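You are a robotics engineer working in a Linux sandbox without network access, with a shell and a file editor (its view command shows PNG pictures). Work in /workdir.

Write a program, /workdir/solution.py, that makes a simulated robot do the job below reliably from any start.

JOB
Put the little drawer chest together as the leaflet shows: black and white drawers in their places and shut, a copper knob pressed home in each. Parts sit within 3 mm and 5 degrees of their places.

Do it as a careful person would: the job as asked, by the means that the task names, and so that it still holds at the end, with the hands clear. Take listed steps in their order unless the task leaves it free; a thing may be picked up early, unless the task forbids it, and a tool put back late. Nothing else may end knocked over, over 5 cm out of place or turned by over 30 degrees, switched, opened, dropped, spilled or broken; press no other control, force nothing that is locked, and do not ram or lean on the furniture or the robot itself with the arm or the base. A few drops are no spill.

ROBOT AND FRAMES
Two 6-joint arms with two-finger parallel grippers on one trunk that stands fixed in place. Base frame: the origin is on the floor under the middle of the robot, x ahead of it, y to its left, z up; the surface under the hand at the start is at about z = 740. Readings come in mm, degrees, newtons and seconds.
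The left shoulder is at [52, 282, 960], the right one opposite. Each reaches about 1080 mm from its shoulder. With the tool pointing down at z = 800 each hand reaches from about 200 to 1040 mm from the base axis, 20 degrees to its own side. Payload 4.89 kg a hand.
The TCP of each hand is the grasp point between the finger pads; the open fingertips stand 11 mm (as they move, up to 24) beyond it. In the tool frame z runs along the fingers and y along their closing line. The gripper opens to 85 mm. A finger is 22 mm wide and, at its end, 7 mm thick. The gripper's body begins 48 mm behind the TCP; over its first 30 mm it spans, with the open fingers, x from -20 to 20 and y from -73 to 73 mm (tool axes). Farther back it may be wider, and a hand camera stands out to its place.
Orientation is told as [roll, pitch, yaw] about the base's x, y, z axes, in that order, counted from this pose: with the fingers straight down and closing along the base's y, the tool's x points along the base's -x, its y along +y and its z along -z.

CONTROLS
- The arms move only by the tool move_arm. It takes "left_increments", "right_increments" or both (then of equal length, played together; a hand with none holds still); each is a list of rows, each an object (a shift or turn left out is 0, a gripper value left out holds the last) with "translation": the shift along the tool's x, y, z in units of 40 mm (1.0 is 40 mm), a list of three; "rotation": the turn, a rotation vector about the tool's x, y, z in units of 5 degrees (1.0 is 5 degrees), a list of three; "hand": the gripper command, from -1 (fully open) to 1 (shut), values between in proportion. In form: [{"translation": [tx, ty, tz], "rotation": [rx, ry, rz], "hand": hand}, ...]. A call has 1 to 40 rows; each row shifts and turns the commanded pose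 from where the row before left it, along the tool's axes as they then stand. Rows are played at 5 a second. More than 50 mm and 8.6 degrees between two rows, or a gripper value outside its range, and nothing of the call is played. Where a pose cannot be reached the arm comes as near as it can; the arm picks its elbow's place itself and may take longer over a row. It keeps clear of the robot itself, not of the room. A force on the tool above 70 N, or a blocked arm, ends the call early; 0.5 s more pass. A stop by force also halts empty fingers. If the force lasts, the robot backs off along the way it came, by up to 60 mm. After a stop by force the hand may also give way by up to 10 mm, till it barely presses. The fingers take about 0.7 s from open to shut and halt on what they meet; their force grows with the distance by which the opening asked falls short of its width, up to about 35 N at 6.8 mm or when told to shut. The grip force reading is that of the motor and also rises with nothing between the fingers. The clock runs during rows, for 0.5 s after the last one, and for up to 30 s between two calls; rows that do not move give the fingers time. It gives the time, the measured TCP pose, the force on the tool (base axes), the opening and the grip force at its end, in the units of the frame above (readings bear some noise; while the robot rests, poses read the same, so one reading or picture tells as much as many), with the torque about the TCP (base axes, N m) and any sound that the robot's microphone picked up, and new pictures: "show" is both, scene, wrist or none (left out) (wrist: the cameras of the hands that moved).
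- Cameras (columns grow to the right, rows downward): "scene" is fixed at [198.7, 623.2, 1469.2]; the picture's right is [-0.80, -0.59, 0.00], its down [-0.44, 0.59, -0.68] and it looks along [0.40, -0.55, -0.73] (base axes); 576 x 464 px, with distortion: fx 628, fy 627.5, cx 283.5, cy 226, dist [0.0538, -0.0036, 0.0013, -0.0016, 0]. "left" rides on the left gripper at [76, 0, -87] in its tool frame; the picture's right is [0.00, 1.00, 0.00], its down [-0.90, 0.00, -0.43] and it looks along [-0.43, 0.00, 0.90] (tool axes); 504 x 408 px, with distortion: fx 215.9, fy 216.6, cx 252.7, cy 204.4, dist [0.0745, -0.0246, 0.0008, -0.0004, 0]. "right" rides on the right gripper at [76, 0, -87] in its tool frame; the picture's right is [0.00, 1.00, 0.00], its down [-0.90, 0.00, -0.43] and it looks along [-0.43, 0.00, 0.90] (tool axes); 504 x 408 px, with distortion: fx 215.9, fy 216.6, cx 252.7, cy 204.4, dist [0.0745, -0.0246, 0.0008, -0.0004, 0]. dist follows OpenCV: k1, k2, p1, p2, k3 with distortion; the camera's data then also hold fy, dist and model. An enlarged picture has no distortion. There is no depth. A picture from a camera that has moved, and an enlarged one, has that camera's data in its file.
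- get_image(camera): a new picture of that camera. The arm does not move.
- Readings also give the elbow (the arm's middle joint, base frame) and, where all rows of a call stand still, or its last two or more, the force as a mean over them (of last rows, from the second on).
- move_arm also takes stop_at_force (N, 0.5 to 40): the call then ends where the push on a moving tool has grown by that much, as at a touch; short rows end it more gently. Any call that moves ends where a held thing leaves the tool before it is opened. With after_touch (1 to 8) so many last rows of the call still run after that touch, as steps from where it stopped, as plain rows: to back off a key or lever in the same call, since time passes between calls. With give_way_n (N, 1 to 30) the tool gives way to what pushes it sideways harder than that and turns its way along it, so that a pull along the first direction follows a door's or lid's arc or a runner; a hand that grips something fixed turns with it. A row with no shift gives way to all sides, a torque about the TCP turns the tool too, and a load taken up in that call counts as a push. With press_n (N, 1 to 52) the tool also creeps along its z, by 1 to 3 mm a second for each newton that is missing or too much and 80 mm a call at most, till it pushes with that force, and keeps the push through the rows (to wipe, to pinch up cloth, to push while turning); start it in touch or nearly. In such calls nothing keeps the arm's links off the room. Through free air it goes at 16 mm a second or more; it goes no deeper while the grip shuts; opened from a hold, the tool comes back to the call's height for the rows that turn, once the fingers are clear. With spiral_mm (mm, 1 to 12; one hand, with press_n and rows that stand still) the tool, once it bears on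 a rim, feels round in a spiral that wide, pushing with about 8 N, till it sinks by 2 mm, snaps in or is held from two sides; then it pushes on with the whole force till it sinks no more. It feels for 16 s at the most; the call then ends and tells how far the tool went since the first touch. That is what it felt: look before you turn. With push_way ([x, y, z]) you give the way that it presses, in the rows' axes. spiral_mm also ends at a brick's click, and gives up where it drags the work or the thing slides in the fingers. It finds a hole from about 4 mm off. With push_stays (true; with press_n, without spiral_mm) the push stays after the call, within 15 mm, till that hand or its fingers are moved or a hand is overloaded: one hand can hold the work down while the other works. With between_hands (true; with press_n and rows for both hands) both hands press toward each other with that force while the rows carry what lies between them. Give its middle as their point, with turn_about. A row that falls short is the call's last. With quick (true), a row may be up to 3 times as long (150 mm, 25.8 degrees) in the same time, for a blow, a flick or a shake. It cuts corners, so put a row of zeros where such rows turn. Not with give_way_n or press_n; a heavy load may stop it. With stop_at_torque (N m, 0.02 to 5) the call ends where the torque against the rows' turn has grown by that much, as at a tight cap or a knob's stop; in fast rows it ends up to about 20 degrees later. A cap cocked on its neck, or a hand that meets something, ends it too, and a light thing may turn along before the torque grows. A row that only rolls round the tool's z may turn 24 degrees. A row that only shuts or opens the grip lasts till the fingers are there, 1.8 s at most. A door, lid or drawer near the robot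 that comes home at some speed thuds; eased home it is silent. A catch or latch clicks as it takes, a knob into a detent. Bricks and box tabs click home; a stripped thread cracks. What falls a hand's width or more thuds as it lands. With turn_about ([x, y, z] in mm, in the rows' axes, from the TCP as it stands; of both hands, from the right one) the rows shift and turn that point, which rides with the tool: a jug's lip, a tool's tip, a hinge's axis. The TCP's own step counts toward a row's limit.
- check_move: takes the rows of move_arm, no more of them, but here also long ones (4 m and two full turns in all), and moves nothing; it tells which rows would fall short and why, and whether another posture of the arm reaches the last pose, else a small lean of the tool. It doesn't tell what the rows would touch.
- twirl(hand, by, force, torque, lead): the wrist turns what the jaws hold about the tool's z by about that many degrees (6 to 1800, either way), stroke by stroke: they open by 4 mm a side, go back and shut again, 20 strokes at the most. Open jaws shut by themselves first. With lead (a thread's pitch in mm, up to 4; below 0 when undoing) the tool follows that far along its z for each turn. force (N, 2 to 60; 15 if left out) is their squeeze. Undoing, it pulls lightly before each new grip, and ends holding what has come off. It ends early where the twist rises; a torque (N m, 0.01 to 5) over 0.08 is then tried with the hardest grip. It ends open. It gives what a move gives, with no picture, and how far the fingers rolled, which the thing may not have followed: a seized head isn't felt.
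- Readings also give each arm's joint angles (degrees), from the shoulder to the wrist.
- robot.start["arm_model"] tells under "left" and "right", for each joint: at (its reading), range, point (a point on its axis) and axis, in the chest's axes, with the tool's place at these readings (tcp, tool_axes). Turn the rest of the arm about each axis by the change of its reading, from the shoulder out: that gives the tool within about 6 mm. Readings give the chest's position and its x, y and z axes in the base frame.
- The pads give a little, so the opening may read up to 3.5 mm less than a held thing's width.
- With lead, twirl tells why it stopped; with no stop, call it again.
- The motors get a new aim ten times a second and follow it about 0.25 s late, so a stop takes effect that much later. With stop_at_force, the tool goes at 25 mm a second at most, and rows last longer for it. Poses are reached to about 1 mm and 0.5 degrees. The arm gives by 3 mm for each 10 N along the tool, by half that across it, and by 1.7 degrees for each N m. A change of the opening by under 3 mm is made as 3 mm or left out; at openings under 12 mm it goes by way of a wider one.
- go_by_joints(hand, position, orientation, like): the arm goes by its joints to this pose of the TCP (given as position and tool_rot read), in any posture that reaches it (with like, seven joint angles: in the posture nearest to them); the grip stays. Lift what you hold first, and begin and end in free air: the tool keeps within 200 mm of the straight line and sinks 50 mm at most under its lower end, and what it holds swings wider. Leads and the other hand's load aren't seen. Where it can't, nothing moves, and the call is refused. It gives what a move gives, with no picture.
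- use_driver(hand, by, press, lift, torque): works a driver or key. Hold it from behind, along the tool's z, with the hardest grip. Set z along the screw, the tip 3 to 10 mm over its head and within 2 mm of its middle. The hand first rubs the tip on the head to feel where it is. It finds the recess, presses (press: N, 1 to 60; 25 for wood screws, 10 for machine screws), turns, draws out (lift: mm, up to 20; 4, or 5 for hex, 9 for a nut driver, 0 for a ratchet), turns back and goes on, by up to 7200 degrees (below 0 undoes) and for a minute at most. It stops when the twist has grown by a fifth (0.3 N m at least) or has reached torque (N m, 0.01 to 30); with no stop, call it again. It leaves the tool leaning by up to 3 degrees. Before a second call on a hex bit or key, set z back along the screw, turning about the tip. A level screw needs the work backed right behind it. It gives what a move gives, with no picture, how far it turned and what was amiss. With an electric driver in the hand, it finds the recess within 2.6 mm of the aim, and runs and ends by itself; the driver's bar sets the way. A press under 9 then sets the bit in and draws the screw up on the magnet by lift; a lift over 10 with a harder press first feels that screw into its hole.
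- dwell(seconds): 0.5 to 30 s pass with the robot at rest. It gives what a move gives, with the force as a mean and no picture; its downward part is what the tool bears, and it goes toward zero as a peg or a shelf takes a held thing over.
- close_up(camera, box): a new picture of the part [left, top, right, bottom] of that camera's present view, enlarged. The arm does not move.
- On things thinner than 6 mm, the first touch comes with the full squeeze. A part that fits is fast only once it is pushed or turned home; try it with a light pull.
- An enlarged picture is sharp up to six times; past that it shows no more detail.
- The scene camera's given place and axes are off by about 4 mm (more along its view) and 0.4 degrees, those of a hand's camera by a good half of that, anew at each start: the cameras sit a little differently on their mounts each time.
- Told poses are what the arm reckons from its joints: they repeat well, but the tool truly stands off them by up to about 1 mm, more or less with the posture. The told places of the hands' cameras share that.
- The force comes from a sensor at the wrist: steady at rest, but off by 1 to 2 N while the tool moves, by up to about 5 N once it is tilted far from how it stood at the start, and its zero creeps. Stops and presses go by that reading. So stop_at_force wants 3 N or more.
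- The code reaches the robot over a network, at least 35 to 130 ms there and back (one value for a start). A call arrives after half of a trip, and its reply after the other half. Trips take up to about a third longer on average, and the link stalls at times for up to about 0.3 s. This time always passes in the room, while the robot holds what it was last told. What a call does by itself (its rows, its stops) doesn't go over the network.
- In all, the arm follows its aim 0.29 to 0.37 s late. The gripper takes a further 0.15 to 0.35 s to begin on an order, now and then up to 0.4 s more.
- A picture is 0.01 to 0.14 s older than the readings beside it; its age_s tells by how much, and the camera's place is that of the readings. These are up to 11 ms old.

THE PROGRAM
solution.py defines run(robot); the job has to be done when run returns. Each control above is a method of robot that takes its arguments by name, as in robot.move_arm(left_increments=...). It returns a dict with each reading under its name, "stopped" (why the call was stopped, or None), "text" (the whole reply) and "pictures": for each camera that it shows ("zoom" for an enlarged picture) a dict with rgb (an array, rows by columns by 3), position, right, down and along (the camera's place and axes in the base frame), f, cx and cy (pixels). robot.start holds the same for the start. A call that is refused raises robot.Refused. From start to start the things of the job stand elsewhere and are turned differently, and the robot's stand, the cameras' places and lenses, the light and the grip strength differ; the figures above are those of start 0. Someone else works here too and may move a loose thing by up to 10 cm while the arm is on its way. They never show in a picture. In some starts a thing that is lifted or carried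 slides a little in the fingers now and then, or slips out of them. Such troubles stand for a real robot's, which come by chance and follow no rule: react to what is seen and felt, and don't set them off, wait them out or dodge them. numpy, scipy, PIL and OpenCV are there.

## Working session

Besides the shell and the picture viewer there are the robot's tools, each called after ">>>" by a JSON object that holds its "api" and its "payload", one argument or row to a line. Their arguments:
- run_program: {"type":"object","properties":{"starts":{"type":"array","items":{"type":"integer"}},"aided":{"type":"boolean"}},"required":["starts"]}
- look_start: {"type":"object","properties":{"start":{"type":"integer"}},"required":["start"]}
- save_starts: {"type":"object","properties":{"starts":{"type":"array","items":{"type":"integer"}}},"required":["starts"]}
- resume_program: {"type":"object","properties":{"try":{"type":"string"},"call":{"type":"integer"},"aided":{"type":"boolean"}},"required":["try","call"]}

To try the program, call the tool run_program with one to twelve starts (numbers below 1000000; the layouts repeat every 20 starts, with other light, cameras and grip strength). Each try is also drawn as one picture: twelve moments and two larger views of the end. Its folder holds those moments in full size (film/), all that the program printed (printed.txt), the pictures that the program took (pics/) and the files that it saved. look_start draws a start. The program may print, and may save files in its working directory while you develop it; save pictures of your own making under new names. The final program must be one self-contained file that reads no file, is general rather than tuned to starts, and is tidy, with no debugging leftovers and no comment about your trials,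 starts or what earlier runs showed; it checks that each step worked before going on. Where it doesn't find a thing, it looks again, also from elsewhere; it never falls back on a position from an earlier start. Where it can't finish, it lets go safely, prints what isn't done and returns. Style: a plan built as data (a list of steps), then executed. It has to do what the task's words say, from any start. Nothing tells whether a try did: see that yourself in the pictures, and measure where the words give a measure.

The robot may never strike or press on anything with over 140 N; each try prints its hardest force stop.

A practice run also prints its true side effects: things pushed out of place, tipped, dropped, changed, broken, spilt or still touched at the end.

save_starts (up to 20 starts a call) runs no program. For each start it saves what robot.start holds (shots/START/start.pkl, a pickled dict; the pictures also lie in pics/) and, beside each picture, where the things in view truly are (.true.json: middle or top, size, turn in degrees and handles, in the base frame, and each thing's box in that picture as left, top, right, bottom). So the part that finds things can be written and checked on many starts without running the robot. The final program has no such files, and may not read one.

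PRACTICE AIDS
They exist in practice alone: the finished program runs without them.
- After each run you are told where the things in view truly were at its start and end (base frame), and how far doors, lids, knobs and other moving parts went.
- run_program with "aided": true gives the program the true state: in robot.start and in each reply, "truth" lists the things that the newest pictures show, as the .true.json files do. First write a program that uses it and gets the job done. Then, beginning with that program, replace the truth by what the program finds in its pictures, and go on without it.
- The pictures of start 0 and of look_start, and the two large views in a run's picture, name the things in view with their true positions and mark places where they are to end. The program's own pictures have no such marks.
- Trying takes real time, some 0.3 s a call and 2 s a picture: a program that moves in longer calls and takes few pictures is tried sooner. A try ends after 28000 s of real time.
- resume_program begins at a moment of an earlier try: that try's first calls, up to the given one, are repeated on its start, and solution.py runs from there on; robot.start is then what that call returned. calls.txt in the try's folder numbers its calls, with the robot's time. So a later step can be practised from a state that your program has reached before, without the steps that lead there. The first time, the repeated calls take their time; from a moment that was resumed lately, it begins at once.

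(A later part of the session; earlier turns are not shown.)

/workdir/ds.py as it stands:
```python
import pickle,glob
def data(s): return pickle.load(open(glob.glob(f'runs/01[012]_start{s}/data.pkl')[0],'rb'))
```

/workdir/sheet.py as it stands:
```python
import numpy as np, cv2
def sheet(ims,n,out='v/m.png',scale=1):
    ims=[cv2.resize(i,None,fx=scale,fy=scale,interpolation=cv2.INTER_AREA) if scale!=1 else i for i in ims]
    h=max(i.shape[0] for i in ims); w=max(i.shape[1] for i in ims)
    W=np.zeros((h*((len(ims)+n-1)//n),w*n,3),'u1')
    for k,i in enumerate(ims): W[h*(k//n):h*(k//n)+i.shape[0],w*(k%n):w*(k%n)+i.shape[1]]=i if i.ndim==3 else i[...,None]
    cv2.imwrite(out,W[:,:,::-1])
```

```bash
cd /workdir
R=runs/014_start119; head -90 $R/log.txt | cut -c1-230
```

```text
[6] survey t 10.9
[10]   fit drawer  0.77 [549.4 349.6 740.4   0.    0.   21. ] d  ('err', array([2.4, 1.6, 0.4]))
[11]   fit drawer  0.89 [455.5 225.1 740.1  -0.   -0.   -5.3] d  ('err', array([2.5, 1.1, 0.1]))
[12]   fit knob  0.60 [ 471.2  115.4  749.7    0.    -0.  -119.8] d  ('err', array([ 2.2,  1.4, -0.3]))
[13]   fit knob  0.57 [682.6 164.2 749.7   0.   -0.  -17.9] d  ('err', array([ 1.6,  1.2, -0.3]))
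[14]   fit knob  0.61 [723.6 -17.3 749.9   0.   -0.   59.2] d  ('err', array([ 1.6,  0.7, -0.1]))
[19]   fit chest  0.92 [ 572.7   99.3  739.6   -0.     0.  -167.5] d  ('err', array([ 1.7,  1.3, -0.4]))
[20]   fit knob  0.66 [ 747.8 -150.   749.7    0.     0.    65.9] d  ('err', array([ 1.8,  1. , -0.3]))
[23]   fit block  0.92 [ 691.9 -149.6  739.7    0.     0.   -90.1] d  
[24]   fit drawer  0.89 [499.3 -88.8 740.2  -0.   -0.   -0.1] d  ('err', array([2.3, 1.2, 0.2]))
[28]   fit drawer  0.79 [ 567.5 -203.9  739.3    0.     0.     6.6] d  ('err', array([-0.5, -0.9, -0.7]))
[34]   scene [('drawer', 'black', [549.0, 350.0, 21.0]), ('drawer', 'white', [455.0, 225.0, -5.0]), ('knob', '', [471.0, 115.0, -120.0]), ('knob', '', [683.0, 164.0, -18.0]), ('knob', '', [724.0, -17.0, 59.0]), ('knob', '', [748.0
[34] find_front t 55.1
[37]   fit chest  0.88 [571.5  98.8 740.6   0.   -0.   12.4] d [-1.3 -0.2  0.6 -0.  -0.1] ('err', array([0.5, 0.8, 0.6]))
[37] relocate knob[471. 115.]  t 66.2
[37] pick_up left knob[471. 115.] [  2.9  -0.   18.8   0.  -25.  180. ] t 66.2
[39]   fit knob  0.81 [ 469.5  114.7  750.     0.     0.  -119.7] d [ 1.5 -1.   0.   0.   0.1] ('err', array([0.5, 0.7, 0. ]))
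[41]    mv l {'stop_at_force': 7} [467.4 112.5 768.6] [  0.4 -24.9  60.2] F [0.4 0.2 0.5] gap 40.5 []
[42]   fit knob  0.75 [ 469.2  114.1  750.2    0.     0.  -119.6] d [ 0.6 -0.   0.2  0.   0.1] ('err', array([0.2, 0.1, 0.2]))
[45]   fit knob HELD 0.66 [ 467.7  114.   762.5   -0.1    0.8 -120. ] d [ 0.8 -0.3  0.4  0.8 -0.3] ('err', array([-0.3, -0. ,  0.5]))
[45] put_down left [380. -65. 750.   0.   0.   0.] t 80.2
[48]   fit knob HELD 0.56 [380.4 -65.6 763.1  -0.2  -0.1  -0.2] d [ 0.7 -0.5 -0.2 -0.4 -0.1] ('err', array([ 1.4, -0.6,  1.1]))
[50]    mv l {'stop_at_force': 4} [380.8 -64.  768.7] [  -0.3  -25.  -179.1] F [ 0.2 -0.2 -0.5] gap 20.0 ["stopped in row 7 (left hand): the force on the tool changed by as much as was asked; the commanded pose now lies on the row
[53]   fit knob  0.74 [378.2 -75.  749.6   0.    0.    1.4] d [ -1.9 -10.3  -0.4   0.    1. ] ('err', array([-0.8, -1. , -0.4]))
[53] guide_chest [580.  90. 740.   0.   0.   0.] t 96.8
[56]   fit chest  0.75 [571.9  98.8 739.7   0.   -0.   12.6] d [ 0.4 -0.1 -0.3 -0.   0.1] ('err', array([ 0.9,  0.8, -0.3]))
[58]   fit chest  0.79 [571.2  98.5 739.8  -0.   -0.   12.5] d [-0.8 -0.2 -0.2 -0.  -0.1] ('err', array([ 0.2,  0.5, -0.2]))
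[59]    mv l {'stop_at_force': 4} [571.7  98.3 866.8] [ 0.   0.1 12.3] F [-0.9  0.   2.4] gap 85.1 ["stopped in row 11 (left hand): the force on the tool changed by as much as was asked; the commanded pose now lies on the row's li
[60]    mv l {'press_n': 13} [571.7  98.2 866.5] [ 0.   0.  12.3] F [-3.4  1.8 14.5] gap 85.6 []
[61]    mv l {'press_n': 13} [580.5  89.9 866.3] [ 0.  -0.2  0.3] F [-1.   0.1 11.2] gap 85.6 []
[64]   fit chest  0.75 [580.6  90.5 739.5   0.   -0.    0.6] d [-0.4  0.6 -0.5 -0.   0.3] ('err', array([ 0.6,  0.5, -0.5]))
[64] find_front t 119.2
[66]   fit chest  0.88 [580.9  90.2 740.7   0.   -0.    0.5] d [ 0.3 -0.3  0.7 -0.  -0.1] ('err', array([0.9, 0.2, 0.7]))
[66] insert_drawer bottom left t 122.0
[66] pick_up left drawer[549. 350.] [-21.4   0.   32.1   0.  -25.    0. ] t 122.0
[68]   fit drawer  0.82 [547.5 349.1 740.7   0.   -0.   21. ] d [-2.   0.2  0.7 -0.  -0. ] ('err', array([0.5, 1.1, 0.7]))
[70]    mv l {'stop_at_force': 7} [527.6 341.3 772.5] [  0.  -25.3  20.8] F [0.3 0.4 0.8] gap 74.1 []
[71]   fit drawer  0.79 [547.7 348.7 740.2   0.   -0.   21. ] d [ 0.1 -0.4  0.2 -0.   0. ] ('err', array([0.7, 0.7, 0.2]))
[74]   fit drawer HELD 0.77 [547.3 349.  751.9   0.   -0.3  20.9] d [-0.3  0.2  0.3 -0.3  0.1] ('err', array([ 0.2,  0.9, -0.1]))
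[75]    mv l {} [476.3 276.  828.8] [ -0.2 -25.1   8.7] F [0.6 0.8 0.5] gap 6.0 ['stopped in row 9 (left hand): the held thing left the tool; the commanded pose is now the measured one']
[75] TROUBLE in insert_drawer the drawer slipped out of the left hand
[75] PRINT put in the bottom left drawer: the drawer slipped out of the left hand
[75] recover t 139.0
[77] survey t 145.9
[80]   fit drawer  0.88 [455.8 225.  740.2  -0.   -0.   -5.3] d  ('err', array([2.8, 1. , 0.2]))
[81]   fit drawer  0.75 [506.7 314.2 740.8   0.   -0.   16.6] d  ('err', array([2.7, 1.2, 0.8]))
[82]   fit knob  0.60 [683.  164.  749.7   0.   -0.  -17.9] d  ('err', array([ 2. ,  1. , -0.3]))
[83]   fit knob  0.62 [723.9 -17.5 749.9   0.   -0.   59.3] d  ('err', array([ 1.9,  0.5, -0.1]))
[86]   fit knob  0.13 [ 616.2   82.1  750.1    0.     0.  -179.4] d  ('err', array([-64.8, -80.9,   0.1]))
[89]   fit chest  0.90 [581.1  90.8 738.8   0.   -0.    0.7] d  ('err', array([ 1.1,  0.8, -1.2]))
[90]   fit knob  0.66 [ 747.5 -150.   749.7    0.    -0.    65.9] d  ('err', array([ 1.5,  1. , -0.3]))
[93]   fit block  0.92 [ 692.  -149.6  739.9   -0.    -0.    89.9] d  
[94]   fit drawer  0.85 [499.3 -88.8 740.3  -0.   -0.   -0. ] d  ('err', array([2.3, 1.2, 0.3]))
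[95]   fit knob  0.58 [380.7 -72.3 749.6   0.   -0.    0.9] d  ('err', array([ 1.7,  1.7, -0.4]))
[99]   fit drawer  0.82 [ 567.5 -204.1  739.6   -0.     0.     6.6] d  ('err', array([-0.5, -1.1, -0.4]))
[105]   scene [('drawer', 'white', [456.0, 225.0, -5.0]), ('drawer', 'black', [507.0, 314.0, 17.0]), ('knob', '', [683.0, 164.0, -18.0]), ('knob', '', [724.0, -17.0, 59.0]), ('knob', '', [747.0, -150.0, 66.0]), ('block', '', [692.
[105] find_front t 189.8
[108]   fit chest  0.87 [580.8  90.1 740.7   0.   -0.    0.5] d [-0.3 -0.7  0.7 -0.  -0.1] ('err', array([0.8, 0.1, 0.7]))
[108] insert_drawer bottom left t 200.6
[108] pick_up left drawer[507. 314.] [-21.4   0.   32.1   0.  -25.    0. ] t 200.6
[110]   fit drawer  0.80 [504.7 313.5 740.3  -0.   -0.   16.7] d [-2.1 -0.1  0.3 -0.   0. ] ('err', array([0.7, 0.5, 0.3]))
[112]    mv l {'stop_at_force': 7} [484.3 307.1 772.6] [ -0.3 -25.1  16.8] F [0.3 0.4 0.3] gap 74.3 []
[113]   fit drawer  0.74 [504.8 313.4 740.4  -0.   -0.   16.7] d [ 0.  -0.2  0.4 -0.  -0. ] ('err', array([0.8, 0.4, 0.4]))
[116]   fit drawer HELD 0.76 [505.5 313.5 751.8   0.   -0.3  16.7] d [ 0.5  0.3 -0.1 -0.3  0. ] ('err', array([ 0.4,  0.4, -0.2]))
[118]   fit chest  0.00 [580.8  90.1 740.    0.    0.    0.5] d [-0.  0.  0.  0.  0.] ('err', array([0.8, 0.1, 0. ]))
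[118] TROUBLE in insert_drawer the chest is not where it was expected
[118] PRINT put in the bottom left drawer: the chest is not where it was expected
[118] recover t 219.5
[118] put_down left [605. 260. 740.   0.   0.   0.] t 219.5
[120]   fit drawer HELD 0.70 [604.8 259.7 752.5   0.3   0.2  -0.2] d [-0.1 -0.1  0.6  0.1 -0. ] ('err', array([0.8, 0.6, 0.5]))
[122]    mv l {'stop_at_force': 4} [583.1 260.5 772.7] [ -0.4 -25.    0.5] F [-0.2  0.3  0.3] gap 56.4 ["stopped in row 7 (left hand): the force on the tool changed by as much as was asked; the commanded pose now lies on the row's
[125]   fit drawer  0.81 [605.  260.9 740.5  -0.   -0.    0.3] d [ 0.1  0.3  0.5 -0.   0. ] ('err', array([1. , 0.9, 0.5]))
[128] survey t 241.9
[131]   fit drawer  0.82 [606.4 261.4 740.9   0.   -0.    0.2] d  ('err', array([2.4, 1.4, 0.9]))
[132]   fit drawer  0.90 [455.6 224.9 740.2  -0.   -0.   -5.3] d  ('err', array([2.6, 0.9, 0.2]))
[133]   fit knob  0.58 [682.7 164.  749.7   0.   -0.  -18. ] d  ('err', array([ 1.7,  1. , -0.3]))
[134]   fit knob  0.61 [723.7 -17.5 749.9   0.   -0.   59.1] d  ('err', array([ 1.7,  0.5, -0.1]))
[137]   fit knob  0.10 [ 616.1   83.8  750.1   -0.     0.  -179.5] d  ('err', array([-64.9, -79.2,   0.1]))
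[140]   fit chest  0.91 [ 581.3   90.7  738.8    0.     0.  -179.3] d  ('err', array([ 1.3,  0.7, -1.2]))
[141]   fit knob  0.65 [ 747.9 -150.1  749.6    0.     0.    65.9] d  ('err', array([ 1.9,  0.9, -0.4]))
[144]   fit block  0.93 [ 692.1 -149.6  739.7   -0.    -0.    89.9] d  
[145]   fit drawer  0.90 [499.4 -88.7 740.2  -0.   -0.   -0. ] d  ('err', array([2.4, 1.3, 0.2]))
[146]   fit knob  0.57 [380.8 -72.1 749.6   0.   -0.    0.8] d  ('err', array([ 1.8,  1.9, -0.4]))
[150]   fit drawer  0.82 [ 567.4 -204.   739.4   -0.     0.     6.6] d  ('err', array([-0.6, -1. , -0.6]))
[156]   scene [('drawer', 'black', [606.0, 261.0, 0.0]), ('drawer', 'white', [456.0, 225.0, -5.0]), ('knob', '', [683.0, 164.0, -18.0]), ('knob', '', [724.0, -17.0, 59.0]), ('knob', '', [748.0, -150.0, 66.0]), ('block', '', [692.0
[156] find_front t 284.8
[159]   fit chest  0.88 [580.8  90.2 740.8   0.   -0.    0.6] d [-0.6 -0.5  0.8 -0.  -0.1] ('err', array([0.8, 0.2, 0.8]))
[159] insert_drawer bottom left t 295.7
[159] pick_up left drawer[606. 261.] [-21.4   0.   32.1   0.  -25.    0. ] t 295.7
[161]   fit drawer  0.83 [605.1 260.7 740.6   0.   -0.    0.3] d [-1.4 -0.7  0.6 -0.   0.1] ('err', array([1.1, 0.7, 0.6]))
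```

```bash
cd /workdir && wc -l src/*.py && cat mk.sh
```

```text
   57 src/a_base.py
   64 src/b_arm.py
  150 src/c_shapes.py
  106 src/d_vision.py
   79 src/e_spot.py
   74 src/f_scene.py
  189 src/g_arms.py
  144 src/h_job.py
  117 src/i_carry.py
  108 src/j_chest.py
  206 src/k_fit.py
   61 src/l_plan.py
   40 src/x_collect.py
   45 src/z_debug.py
 1440 total
#!/bin/bash
# mk.sh [final]
cd /workdir; if [ "$1" = final ]; then cat src/[a-w]_*.py > solution.py; else cat src/[a-w]_*.py src/z_debug.py > solution.py; fi
python -m py_compile solution.py && wc -l solution.py
```

```bash
cd /workdir && cat src/a_*.py src/b_*.py src/c_*.py
```

```text
"""Puts the little drawer chest together: four drawers into the frame, then a knob into each.

Lengths are in mm, angles in degrees, forces in newtons. Places are 4 x 4 frames in the robot's base
frame. A hand's frame has its origin at the TCP, z toward the wrist and x away from its camera. The
frames of the chest and the drawers lie under their middles with x from front to back; a knob's frame
lies at its middle with x toward the peg.
"""
import itertools
from dataclasses import dataclass

import cv2
import numpy as np
from numpy.linalg import inv, norm
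from scipy.spatial.transform import Rotation

TABLE = 740.0
SIDES = {"left": 1, "right": -1}
OTHER = {"left": "right", "right": "left"}
HAND_TO_TOOL = np.diag([-1.0, 1.0, -1.0])


class Trouble(Exception):
    """A step did not go as it should."""


# ---------------------------------------------------------------- frames

def frame(x=0.0, y=0.0, z=0.0, roll=0.0, pitch=0.0, yaw=0.0):
    place = np.eye(4)
    place[:3, :3] = Rotation.from_euler("xyz", [roll, pitch, yaw], degrees=True).as_matrix()
    place[:3, 3] = x, y, z
    return place


def figures(place):
    """The six figures that frame() takes."""
    return np.r_[place[:3, 3], Rotation.from_matrix(place[:3, :3]).as_euler("xyz", degrees=True)]


def apply(place, points):
    return np.asarray(points, float) @ place[:3, :3].T + place[:3, 3]


def wrap(angle):
    return (angle + 180.0) % 360.0 - 180.0


def apart(a, b):
    """The distance and the angle between two frames."""
    turn = Rotation.from_matrix(a[:3, :3].T @ b[:3, :3])
    return norm(a[:3, 3] - b[:3, 3]), np.degrees(turn.magnitude())


def raised(place, by):
    return frame(z=by) @ place


# ---------------------------------------------------------------- the shape of the arms

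def fingertip(gap):
    """How far the fingertips stand beyond the TCP at this opening."""
    return np.sqrt(57.15 ** 2 - (gap / 2 - 4.9) ** 2) - 32.2


def hand_spheres(gap):
    """Rows of x, y, z and radius that cover the gripper and its camera."""
    tip, y = -fingertip(gap), gap / 2
    elbow = np.array([y + 25, tip + 50])
    root = np.array([55 + gap / 12, 64 + gap / 3.6])
    half = [(x, y + 3.5, tip + z, 3.5) for x in (-7.5, 0, 7.5) for z in (3.5, 9, 15, 21, 27, 34)]
    half += [(x, y + 9, tip + z, 5) for x in (-4, 4) for z in (20, 28, 36)]
    half += [(x, y + 8, tip + 45, 8) for x in (-7, 7)]
    half += [(x, *(elbow + share * (root - elbow)), 8) for x in (-7, 7) for share in (0, 0.33, 0.67, 1)]
    half += [(x, y / 2 + 10, tip / 2 + 62, 12) for x in (-8, 8)] + [(0, 25, 90, 24)]
    whole = [(0, 0, 115, 43), (0, 0, 155, 43), (0, 0, 195, 45), (-84, 0, 102, 25), (-55, 0, 125, 22)]
    return np.array(half + [(x, -y, z, r) for x, y, z, r in half] + whole)


def heading(side, place):
    """The direction of the arm's plane, in degrees, with the hand at this place."""
    x, y, _ = apply(place, [0, 0, 242]) - [60, 420 * SIDES[side], 0]
    return np.degrees(np.arctan2(y, x) + SIDES[side] * np.arcsin(134 / max(np.hypot(x, y), 134)))


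def arm_spheres(side, place):
    """Spheres that cover the links with the hand at this place, or None if it is out of reach."""
    up, back = np.array([0.0, 0.0, 1.0]), place[:3, 2]
    ahead, across = frame(yaw=heading(side, place))[:3, :2].T
    inward = -SIDES[side] * across
    base, wrist = np.array([60, 420 * SIDES[side], 960]), apply(place, [0, 0, 242])
    link = np.cross(across, back)
    link /= norm(link)
    fore = wrist - 100 * link - 134 * inward
    span = norm(fore - base)
    if not 230 < span < 800 or link @ place[:3, 0] < np.cos(np.radians(168)) or abs(across @ back) > 0.9:
        return None
    rise = np.arctan2((fore - base) @ up, (fore - base) @ ahead)
    rise += np.arccos((425 ** 2 + span ** 2 - 392 ** 2) / (2 * 425 * span))
    elbow = base + 425 * (np.cos(rise) * ahead + np.sin(rise) * up)
    links = [(wrist - 20 * back, wrist + 25 * back, 48, 2), (wrist - 50 * link, wrist - 120 * link, 48, 3),
             (fore + 80 * inward, fore - 10 * inward, 48, 3), (fore, elbow, 50, 8),
             (elbow + 138 * inward, base + 138 * inward, 65, 6)]
    return np.array([(*point, radius) for a, b, radius, count in links for point in np.linspace(a, b, count)])


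def placed(place, spheres):
    return np.c_[apply(place, spheres[:, :3]), spheres[:, 3]]


def tween(side, places, step, turn):
    """Frames along straight legs through these places; the hand never turns past the end of its wrist."""
    marks = [figures(place) for place in places]
    for mark, place in zip(marks, places):
        mark[5] = heading(side, place) + wrap(mark[5] - heading(side, place))
    legs = []
    for a, b in zip(marks, marks[1:]):
        count = int(max(norm(b[:3] - a[:3]) / step, norm(b[3:] - a[3:]) / turn)) + 1
        legs += [frame(*mark) for mark in np.linspace(a, b, count + 1)]
    return legs


# ---------------------------------------------------------------- the shapes of the things

def box(x0, x1, y0, y1, z0, z1):
    """A box as the frame at its middle and its half sizes."""
    return frame((x0 + x1) / 2, (y0 + y1) / 2, (z0 + z1) / 2), np.abs([x1 - x0, y1 - y0, z1 - z0]) / 2


def box_lines(solid):
    corners = apply(solid[0], solid[1] * list(itertools.product((-1, 1), repeat=3)))
    return [(corners[i], corners[i + bit]) for i in range(8) for bit in (1, 2, 4) if not i & bit]


def loop(*corners):
    return list(zip(corners, corners[1:] + corners[:1]))


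def mirrored(lines):
    return lines + [np.multiply(line, [1, -1, 1]) for line in lines]


def dotted(lines, spacing):
    """Rows of a point and the line's direction, all along these lines."""
    rows = []
    for a, b in np.array(lines, float):
        count = max(2, round(norm(b - a) / spacing))
        rows += [(*(a + (b - a) * (i + 1) / (count + 1)), *(b - a) / norm(b - a)) for i in range(count)]
    return np.array(rows)


def ring(x, z, radius, count):
    """The same for a circle about a line along x."""
    turns = np.linspace(0, 2 * np.pi, count, endpoint=False)
    return np.array([(x, radius * c, z + radius * s, 0, -s, c) for c, s in zip(np.cos(turns), np.sin(turns))])


CHEST_FRONT, CHEST_BACK, CHEST_TOP = -47.7, 48.2, 115.5
CHEST_RADIUS = 84.0
DRAWER_FRONT, HOLE_HEIGHT = -47.0, 20.0
KNOB_END, KNOB_TIP = -15.5, 15.5
KNOB_PROFILE = np.array([(KNOB_END, 8), (-13.5, 10), (-2.2, 10), (0.7, 6), (4, 8), (5.5, 8),
                         (5.51, 3.95), (12, 3.95), (KNOB_TIP, 2.7)])
KNOB_HOME = frame(DRAWER_FRONT - 5.5, 0, HOLE_HEIGHT)
GRIP_WIDTH = {"drawer": 56.4, "knob": 20.0}
RESTING_HEIGHT = {"chest": 0.0, "drawer": 0.0, "knob": 10.0, "block": 0.0}

SOLIDS = {
    "chest": [box(-50.4, 50.4, -66.7, 66.7, 111.5, CHEST_TOP), box(CHEST_FRONT, CHEST_BACK, -63.7, 63.7, 16, 111.5)],
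    "drawer": [box(DRAWER_FRONT, -43.2, -29.9, 29.9, 0, 44), box(-43.2, 42, -28.2, 28.2, 0, 40),
               box(42, 47, -26.2, 26.2, 2, 38)],
    "knob": [box(KNOB_END, 5.5, -10, 10, -10, 10), box(5.5, KNOB_TIP, -4, 4, -4, 4)],
    "block": [box(-90, 90, -20, 20, 0, 16)],
}
SOLIDS["chest"] += [box(x - 7, x + 7, y - 7, y + 7, 0, 16) for x in (-38, 38) for y in (-52, 52)]

CUBBY_LINES = mirrored([line for low, high in ((19.5, 62), (65.5, 108)) for line in loop(
    (CHEST_FRONT, 1.8, low), (CHEST_FRONT, 60.2, low), (CHEST_FRONT, 60.2, high), (CHEST_FRONT, 1.8, high))])
EDGES = {
    "chest": dotted(box_lines(SOLIDS["chest"][0]) + box_lines(SOLIDS["chest"][1]) + CUBBY_LINES, 6),
    "drawer": np.r_[
        dotted(box_lines(SOLIDS["drawer"][0]) + box_lines(SOLIDS["drawer"][2])[-2:]
               + mirrored([((-43.2, 28.2, 0), (42, 28.2, 0)), ((-43.2, 28.2, 40), (42, 28.2, 40)),
                           ((42, 28.2, 0), (42, 28.2, 40)), ((47, 26.2, 2), (47, 26.2, 38)),
                           ((-43.2, 25.2, 40), (41.8, 25.2, 40)), ((41.8, 0, 40), (41.8, 25.2, 40))]), 3.5),
        ring(DRAWER_FRONT, HOLE_HEIGHT, 5.1, 20)],
    "block": dotted(box_lines(SOLIDS["block"][0]), 5),
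}


def knob_edges(eye):
    """The rims and the outline of a knob that can be seen from this eye, in the knob's frame."""
    lines = []
    for (x0, r0), (x1, r1) in zip(KNOB_PROFILE, KNOB_PROFILE[1:]):
        graze = (r0 + (r1 - r0) / (x1 - x0) * (eye[0] - x0)) / np.hypot(*eye[1:])
        if abs(graze) < 1:
            for turn in np.arctan2(eye[2], eye[1]) + np.array([-1, 1]) * np.arccos(graze):
                lines.append([(x, r * np.cos(turn), r * np.sin(turn)) for x, r in ((x0, r0), (x1, r1))])
    rims = [ring(x, 0, r, int(4 * r)) for x, r in KNOB_PROFILE[[0, 1, 2, 5, 8]]]
    edges = np.vstack(rims + ([dotted(lines, 0.8)] if lines else []))
    toward = (eye - edges[:, :3]) / norm(eye - edges[:, :3], axis=1, keepdims=True)
    trail = edges[:, None, :3] + np.arange(0.7, 32, 0.7)[:, None] * toward[:, None]
    inside = norm(trail[..., 1:], axis=2) < np.interp(trail[..., 0], *KNOB_PROFILE.T, left=0, right=0) - 0.08
    return edges[~inside.any(axis=1)]


def finger_edges(gap):
    tip, y = -fingertip(gap), gap / 2
    root = tip + 37.5
    return dotted(mirrored([
        ((-11, y + 1.4, tip + 5), (-11, y + 1.4, root)), ((-11, y + 6.5, tip + 5), (-11, y + 6.5, root)),
        ((11, y, tip + 5), (11, y, root)), ((-11, y + 1.4, root), (-11, y + 6.5, root)),
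        ((-6, y, tip), (6, y, tip)), ((-11, y, tip + 3.7), (-11, y + 6.5, tip + 3.7))]), 0.8)


def hand_solids(gap):
    tip, y = -fingertip(gap), gap / 2
    fingers = [box(-width, width, s * y, s * (y + thick), tip + low, 45)
               for s in (-1, 1) for width, thick, low in ((11, 7, 0), (8, 14, 14), (16, 34, 40))]
    return fingers + [box(-20, 20, -75, 75, 45, 80)]


def moved(place, solids):
    return [(place @ middle, half) for middle, half in solids]


def hidden(points, eye, solids):
    """Which points lie behind one of these boxes."""
    behind = np.zeros(len(points), bool)
    for middle, half in solids:
        start = apply(inv(middle), points)
        way = apply(inv(middle), eye) - start + 1e-9
        enter, leave = np.sort([(0.35 - half - start) / way, (half - 0.35 - start) / way], axis=0)
        behind |= (leave.min(axis=1) > np.maximum(enter.max(axis=1), 0)) & (enter.max(axis=1) < 1)
    return behind


def clearance(spheres, solids):
    """The least distance between these spheres and these boxes."""
    least = np.inf
    for middle, half in solids:
        beyond = np.abs((spheres[:, :3] - middle[:3, 3]) @ middle[:3, :3]) - half
        distance = norm(np.maximum(beyond, 0), axis=1) + np.minimum(beyond.max(axis=1), 0)
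        least = min(least, (distance - spheres[:, 3]).min())
    return least


@dataclass(eq=False)
class Thing:
    kind: str
    place: np.ndarray
    colour: str = ""

    @property
    def solids(self):
        return moved(self.place, SOLIDS[self.kind])

    @property
    def points(self):
        """Spheres of no size all through it, in its own frame."""
        points = [apply(middle, list(itertools.product(*[np.linspace(-h, h, int(h / 7) + 2) for h in half])))
                  for middle, half in SOLIDS[self.kind]]
        return np.pad(np.vstack(points), ((0, 0), (0, 1)))

    def edges(self, place, eye):
        """Its edges that it does not hide itself, were it at this place."""
        eye = apply(inv(place), eye)
        if self.kind == "knob":
            return knob_edges(eye)
        return EDGES[self.kind][~hidden(EDGES[self.kind][:, :3], eye, SOLIDS[self.kind])]
```

```bash
cd /workdir && cat src/d_*.py src/e_*.py src/f_*.py
```

```text
# ---------------------------------------------------------------- pictures

def edge_field(rgb, blur):
    """For each pixel a complex number: its size tells how clear an edge is, its angle is twice the normal's."""
    smooth = cv2.GaussianBlur(np.sqrt(rgb + 8), (0, 0), blur)
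    slope = cv2.Sobel(smooth, -1, 1, 0) + 1j * cv2.Sobel(smooth, -1, 0, 1)
    power = (np.abs(slope) ** 2).sum(axis=2)
    return (slope ** 2).sum(axis=2) / (power + 4 * np.median(power[power > 1e-6]) + 0.5)


def sample(image, pixels):
    pixels = np.atleast_2d(pixels[..., 0]), np.atleast_2d(pixels[..., 1])
    return cv2.remap(image, *np.float32(pixels), cv2.INTER_LINEAR, borderMode=cv2.BORDER_REPLICATE)


class View:
    """An enlarged picture, which has no distortion, and the camera that took it."""

    def __init__(self, picture, correction, solids):
        self.rgb = picture["rgb"].astype(np.float32)
        self.size = np.array(self.rgb.shape[1::-1])
        self.axes = np.column_stack([picture["right"], picture["down"], picture["along"]])
        self.eye = picture["position"] + correction
        self.focal, self.centre = picture["f"], np.array([picture["cx"], picture["cy"]])
        self.solids = solids
        self.field = edge_field(self.rgb, 0.9)

    def project(self, points):
        seen = (np.asarray(points, float) - self.eye) @ self.axes
        return self.centre + self.focal * seen[..., :2] / np.maximum(seen[..., 2:], 1)

    def shows(self, points, border=3):
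        pixels = self.project(points)
        return ((pixels > border) & (pixels < self.size - border)).all(axis=-1)

    def at_height(self, pixel, z):
        way = self.axes @ np.r_[(pixel - self.centre) / self.focal, 1]
        return self.eye + way * (z - self.eye[2]) / way[2]

    def colour(self, points):
        return np.median(sample(self.rgb, self.project(points))[0], axis=0)

    def trace(self, edges, place):
        """Where these edges fall, their normals, and how the six figures of a small move shift them."""
        pixels = self.project(apply(place, edges[:, :3]))
        along = (self.project(apply(place, edges[:, :3] + 0.1 * edges[:, 3:])) - pixels) @ [1, 1j]
        shifts = [self.project(apply(place @ frame(*nudge), edges[:, :3])) - pixels for nudge in 0.1 * np.eye(6)]
        return pixels, 1j * along / (np.abs(along) + 1e-9), 10 * np.stack(shifts, axis=2)

    def match(self, pixels, normals, blur):
        """How well the picture's edges agree with these, from -1 to 1, for each set of pixels."""
        field = cv2.GaussianBlur(np.dstack([self.field.real, self.field.imag]).astype(np.float32), (0, 0), blur)
        return ((sample(field, pixels) @ [1, 1j]) * np.conj(normals ** 2)).real.mean(axis=1)

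    def offsets(self, pixels, normals, reach):
        """How far along each normal the nearest clear edge lies, and where there is one."""
        steps = np.arange(-reach - 1, reach + 1.1, 0.5)
        smooth = cv2.GaussianBlur(np.sqrt(self.rgb + 8), (0, 0), 0.7)
        lines = [(pixels @ [1, 1j])[:, None] + (steps + aside) * normals[:, None] for aside in (-1.5j, 0, 1.5j)]
        profile = sum(sample(smooth, np.dstack([line.real, line.imag])) for line in lines) / 3
        slope = norm(profile[:, 2:] - profile[:, :-2], axis=2)
        before, here, after, steps = slope[:, :-2], slope[:, 1:-1], slope[:, 2:], steps[2:-2]
        merit = ((here > before) & (here >= after) & (here > 0.2)) * np.sqrt(here) * np.exp(-(steps / reach) ** 2)
        exact = steps + 0.25 * (before - after) / np.minimum(before - 2 * here + after, -1e-6)
        return exact[np.arange(len(pixels)), merit.argmax(axis=1)], merit.max(axis=1) > 0

    def fit(self, edges_at, guess, span, solids=()):
        """Moves a shape from the guess till its edges lie on the picture's; gives its place and the match.

        span tells how far each of the six figures may be off. The three widest are searched on ever
        finer grids, then all are settled by least squares.
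        """
        def in_sight(place):
            edges = edges_at(place, self.eye)
            points = apply(place, edges[:, :3])
            return edges[self.shows(points) & ~hidden(points, self.eye, solids)]

        place, span = guess, np.array(span, float)
        coarse = np.where(span >= np.sort(span)[-3], span, 0) * (span > 1)
        grid = np.array(list(itertools.product(*[np.linspace(-s, s, 11 if s else 1) for s in coarse])))
        for scale in (1, 0.35):
            edges = in_sight(place)
            if len(edges) < 20:
                return guess, 0.0
            pixels, normals, shifts = self.trace(edges, place)
            blur = 0.09 * scale * (np.abs(shifts).mean(axis=0) * coarse).max()
            trials = pixels + np.einsum("npk,gk->gnp", shifts, scale * grid)
            place = place @ frame(*scale * grid[self.match(trials, normals, max(blur, 1)).argmax()])
        stiffness = np.diag(1 / (span + 1e-4) ** 2)
        for reach in (4, 3, 2, 2):
            edges = in_sight(place)
            if len(edges) < 20:
                return guess, 0.0
            pixels, normals, shifts = self.trace(edges, place)
            offsets, found = self.offsets(pixels, normals, reach)
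            effect = shifts[:, 0] * normals.real[:, None] + shifts[:, 1] * normals.imag[:, None]
            step, astray = np.zeros(6), figures(inv(guess) @ place)
            for _ in range(6):
                weighted = effect.T * found / (1 + (3 * (offsets - effect @ step) / reach) ** 2) / 4
                step = np.linalg.solve(weighted @ effect + stiffness, weighted @ offsets - stiffness @ astray)
            place = place @ frame(*step)
        lengthwise = np.abs(edges[:, 3]) > 0.7
        groups = [group for group in (edges[lengthwise], edges[~lengthwise]) if len(group) >= 10]
        return place, min(self.match(*self.trace(group, place)[:2], 0.5)[0] for group in groups)


# ---------------------------------------------------------------- spotting things in an overview

CELL, CELLS = 2.0, 400
TOP_FACES = {"chest": (100.8, 133.4, CHEST_TOP), "block": (180, 40, 16), "drawer": (90, 55, 41)}


def from_above(view, height):
    """The view laid flat on a level plane, rows along x and columns along y, and each cell's point."""
    steps = CELL * (np.arange(CELLS) - CELLS / 2)
    points = view.at_height(view.size / 2, TABLE + height) + np.dstack(np.meshgrid(steps, steps, 0, indexing="ij"))
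    return sample(view.rgb, view.project(points)), points


def padded(solids, by):
    return [(middle, half + by) for middle, half in solids]


def uncovered(mask, points, view, solids):
    """The mask without the cells that are out of the view or behind these boxes."""
    mask = mask & view.shows(points)
    mask[mask] = ~hidden(points[mask], view.eye, padded(solids, 4))
    return mask


def spot_faces(view, length, width, height):
    """Frames on the table under level rectangles of this size and height, the clearest first."""
    rgb, points = from_above(view, height)
    field = edge_field(rgb, 0.6) * view.shows(points)
    best, best_yaw = np.zeros((CELLS, CELLS), np.float32), np.zeros((CELLS, CELLS))
    for yaw in range(0, 180, 4):
        turn = cv2.getRotationMatrix2D((CELLS / 2, CELLS / 2), -yaw, 1)
        aligned = cv2.warpAffine(np.float32((field * np.exp(2j * np.radians(yaw))).real), turn, (CELLS, CELLS))
        ends = cv2.dilate(cv2.blur(-aligned, (int(width / CELL), 1)), np.ones((3, 1)))
        sides = cv2.dilate(cv2.blur(aligned, (1, int(length / CELL))), np.ones((1, 3)))
        four = [np.roll(image, s * round(size / CELL / 2), axis)
                for axis, (image, size) in enumerate(((ends, length), (sides, width))) for s in (-1, 1)]
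        score = (np.min(four, axis=0) + np.mean(four, axis=0)) / 2
        score = cv2.warpAffine(score, turn, (CELLS, CELLS), flags=cv2.WARP_INVERSE_MAP | cv2.INTER_LINEAR)
        best_yaw[score > best] = yaw
        best = np.maximum(best, score)
    found = []
    while best.max() > 0.6 and len(found) < 8:
        cell = np.unravel_index(best.argmax(), best.shape)
        found.append(frame(*points[cell][:2], TABLE, yaw=best_yaw[cell]))
        best[norm(points - points[cell], axis=2) < 0.7 * width] = 0
    return found


def redness(rgb):
    return (rgb[..., 0] + 5) / (rgb[..., 2] + 5)


def spot_knobs(view, solids):
    """Frames at the small copper-coloured patches."""
    rgb, points = from_above(view, RESTING_HEIGHT["knob"])
    copper = (redness(rgb) > 1.7 * redness(np.median(view.rgb, axis=(0, 1)))) & (rgb[..., 0] > 1.25 * rgb[..., 1])
    copper = cv2.morphologyEx(np.uint8(uncovered(copper, points, view, solids)), cv2.MORPH_CLOSE, np.ones((3, 3)))
    count, labels = cv2.connectedComponents(copper)
    patches = [points[labels == label] for label in range(1, count)]
    return [frame(*patch.mean(axis=0)) for patch in patches if 200 < len(patch) * CELL ** 2 < 1400]


def spot_leaflet_feet(view, solids):
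    """The ends of straight edges across the table that are longer than any part, the nearest first."""
    rgb, points = from_above(view, 0)
    edges = uncovered(edge_field(rgb, 0.6).real < -0.75, points, view, solids)
    lines = cv2.HoughLinesP(np.uint8(edges), 1, np.pi / 360, 80, minLineLength=200 / CELL, maxLineGap=3)
    ends = [points[line[0, [1, 3]], line[0, [0, 2]]] for line in ([] if lines is None else lines)]
    across = [pair for pair in ends if np.ptp(pair[:, 0]) < 0.25 * np.ptp(pair[:, 1])]
    return sorted(across, key=lambda pair: pair[:, 0].sum())


def leaflet_solid(foot):
    """A thick slab under the sloping face of a leaflet that stands on this line."""
    a, b = sorted(foot, key=lambda end: end[1])
    yaw = np.degrees(np.arctan2(a[0] - b[0], b[1] - a[1]))
    return moved(frame(*(a + b) / 2, pitch=22, yaw=yaw), [box(-2, 200, *(norm(b - a) / 2 + 8) * np.r_[-1, 1], 0, 300)])[0]


# ---------------------------------------------------------------- what is known of the table

SHUT = -4.5


@dataclass(eq=False)
class Slot:
    """A place in the chest and what has been put there."""
    name: str
    colour: str
    y: float
    z: float
    drawer: Thing = None
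    knob: Thing = None
    pressed: bool = False

    def seat(self, chest):
        return chest.place @ frame(SHUT, self.y, self.z)


def leaflet_slots():
    """The drawers' places in the leaflet's order; left and right as seen from the front."""
    return [Slot("bottom left", "black", 31, 19.5), Slot("bottom right", "white", -31, 19.5),
            Slot("top left", "white", 31, 65.5), Slot("top right", "black", -31, 65.5)]


class Scene:
    def __init__(self):
        self.chest = Thing("chest", frame())
        self.slots = leaflet_slots()
        self.loose, self.leaflets = [], []
        self.chest_seen = self.front_known = False

    @property
    def fitted(self):
        return [thing for slot in self.slots for thing in (slot.drawer, slot.knob) if thing]

    @property
    def things(self):
        return self.loose + ([self.chest] + self.fitted if self.chest_seen else [])

    def solids(self, without=()):
        solids = [solid for thing in self.things if thing not in without for solid in thing.solids]
        return solids + [leaflet_solid(foot) for foot in self.leaflets]

    def lying(self, kind, colour=""):
        return [thing for thing in self.loose if (thing.kind, thing.colour) == (kind, colour)]

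    def missing(self):
        """The kinds of part that are still needed and not all found."""
        needed = [("drawer", slot.colour) for slot in self.slots if not slot.drawer]
        needed += [("knob", "") for slot in self.slots if not slot.knob]
        short = {kind for kind, colour in needed if len(self.lying(kind, colour)) < needed.count((kind, colour))}
        return short if self.chest_seen else short | {"chest"}

    def update(self, thing, place):
        """Notes a thing's new place; what sits in it goes along."""
        riders = self.fitted if thing is self.chest else [s.knob for s in self.slots if s.drawer is thing and s.knob]
        for rider in riders:
            rider.place = place @ inv(thing.place) @ rider.place
        thing.place = place

    def add_leaflet(self, foot, eye):
        """Joins a piece of a leaflet's foot to a known one; lines printed on a known leaflet are left out."""
        for index, known in enumerate(self.leaflets):
            ends = np.array(sorted([*known, *foot], key=lambda end: end[1]))
            line = np.interp(ends[:, 1], ends[[0, -1], 1], ends[[0, -1], 0])
            if np.ptp(ends[:, 1]) < 450 and np.abs(ends[:, 0] - line).max() < 8:
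                self.leaflets[index] = ends[[0, -1]]
                return
        if not hidden(foot.mean(axis=0, keepdims=True), eye, [leaflet_solid(known) for known in self.leaflets])[0]:
            self.leaflets.append(foot)
```

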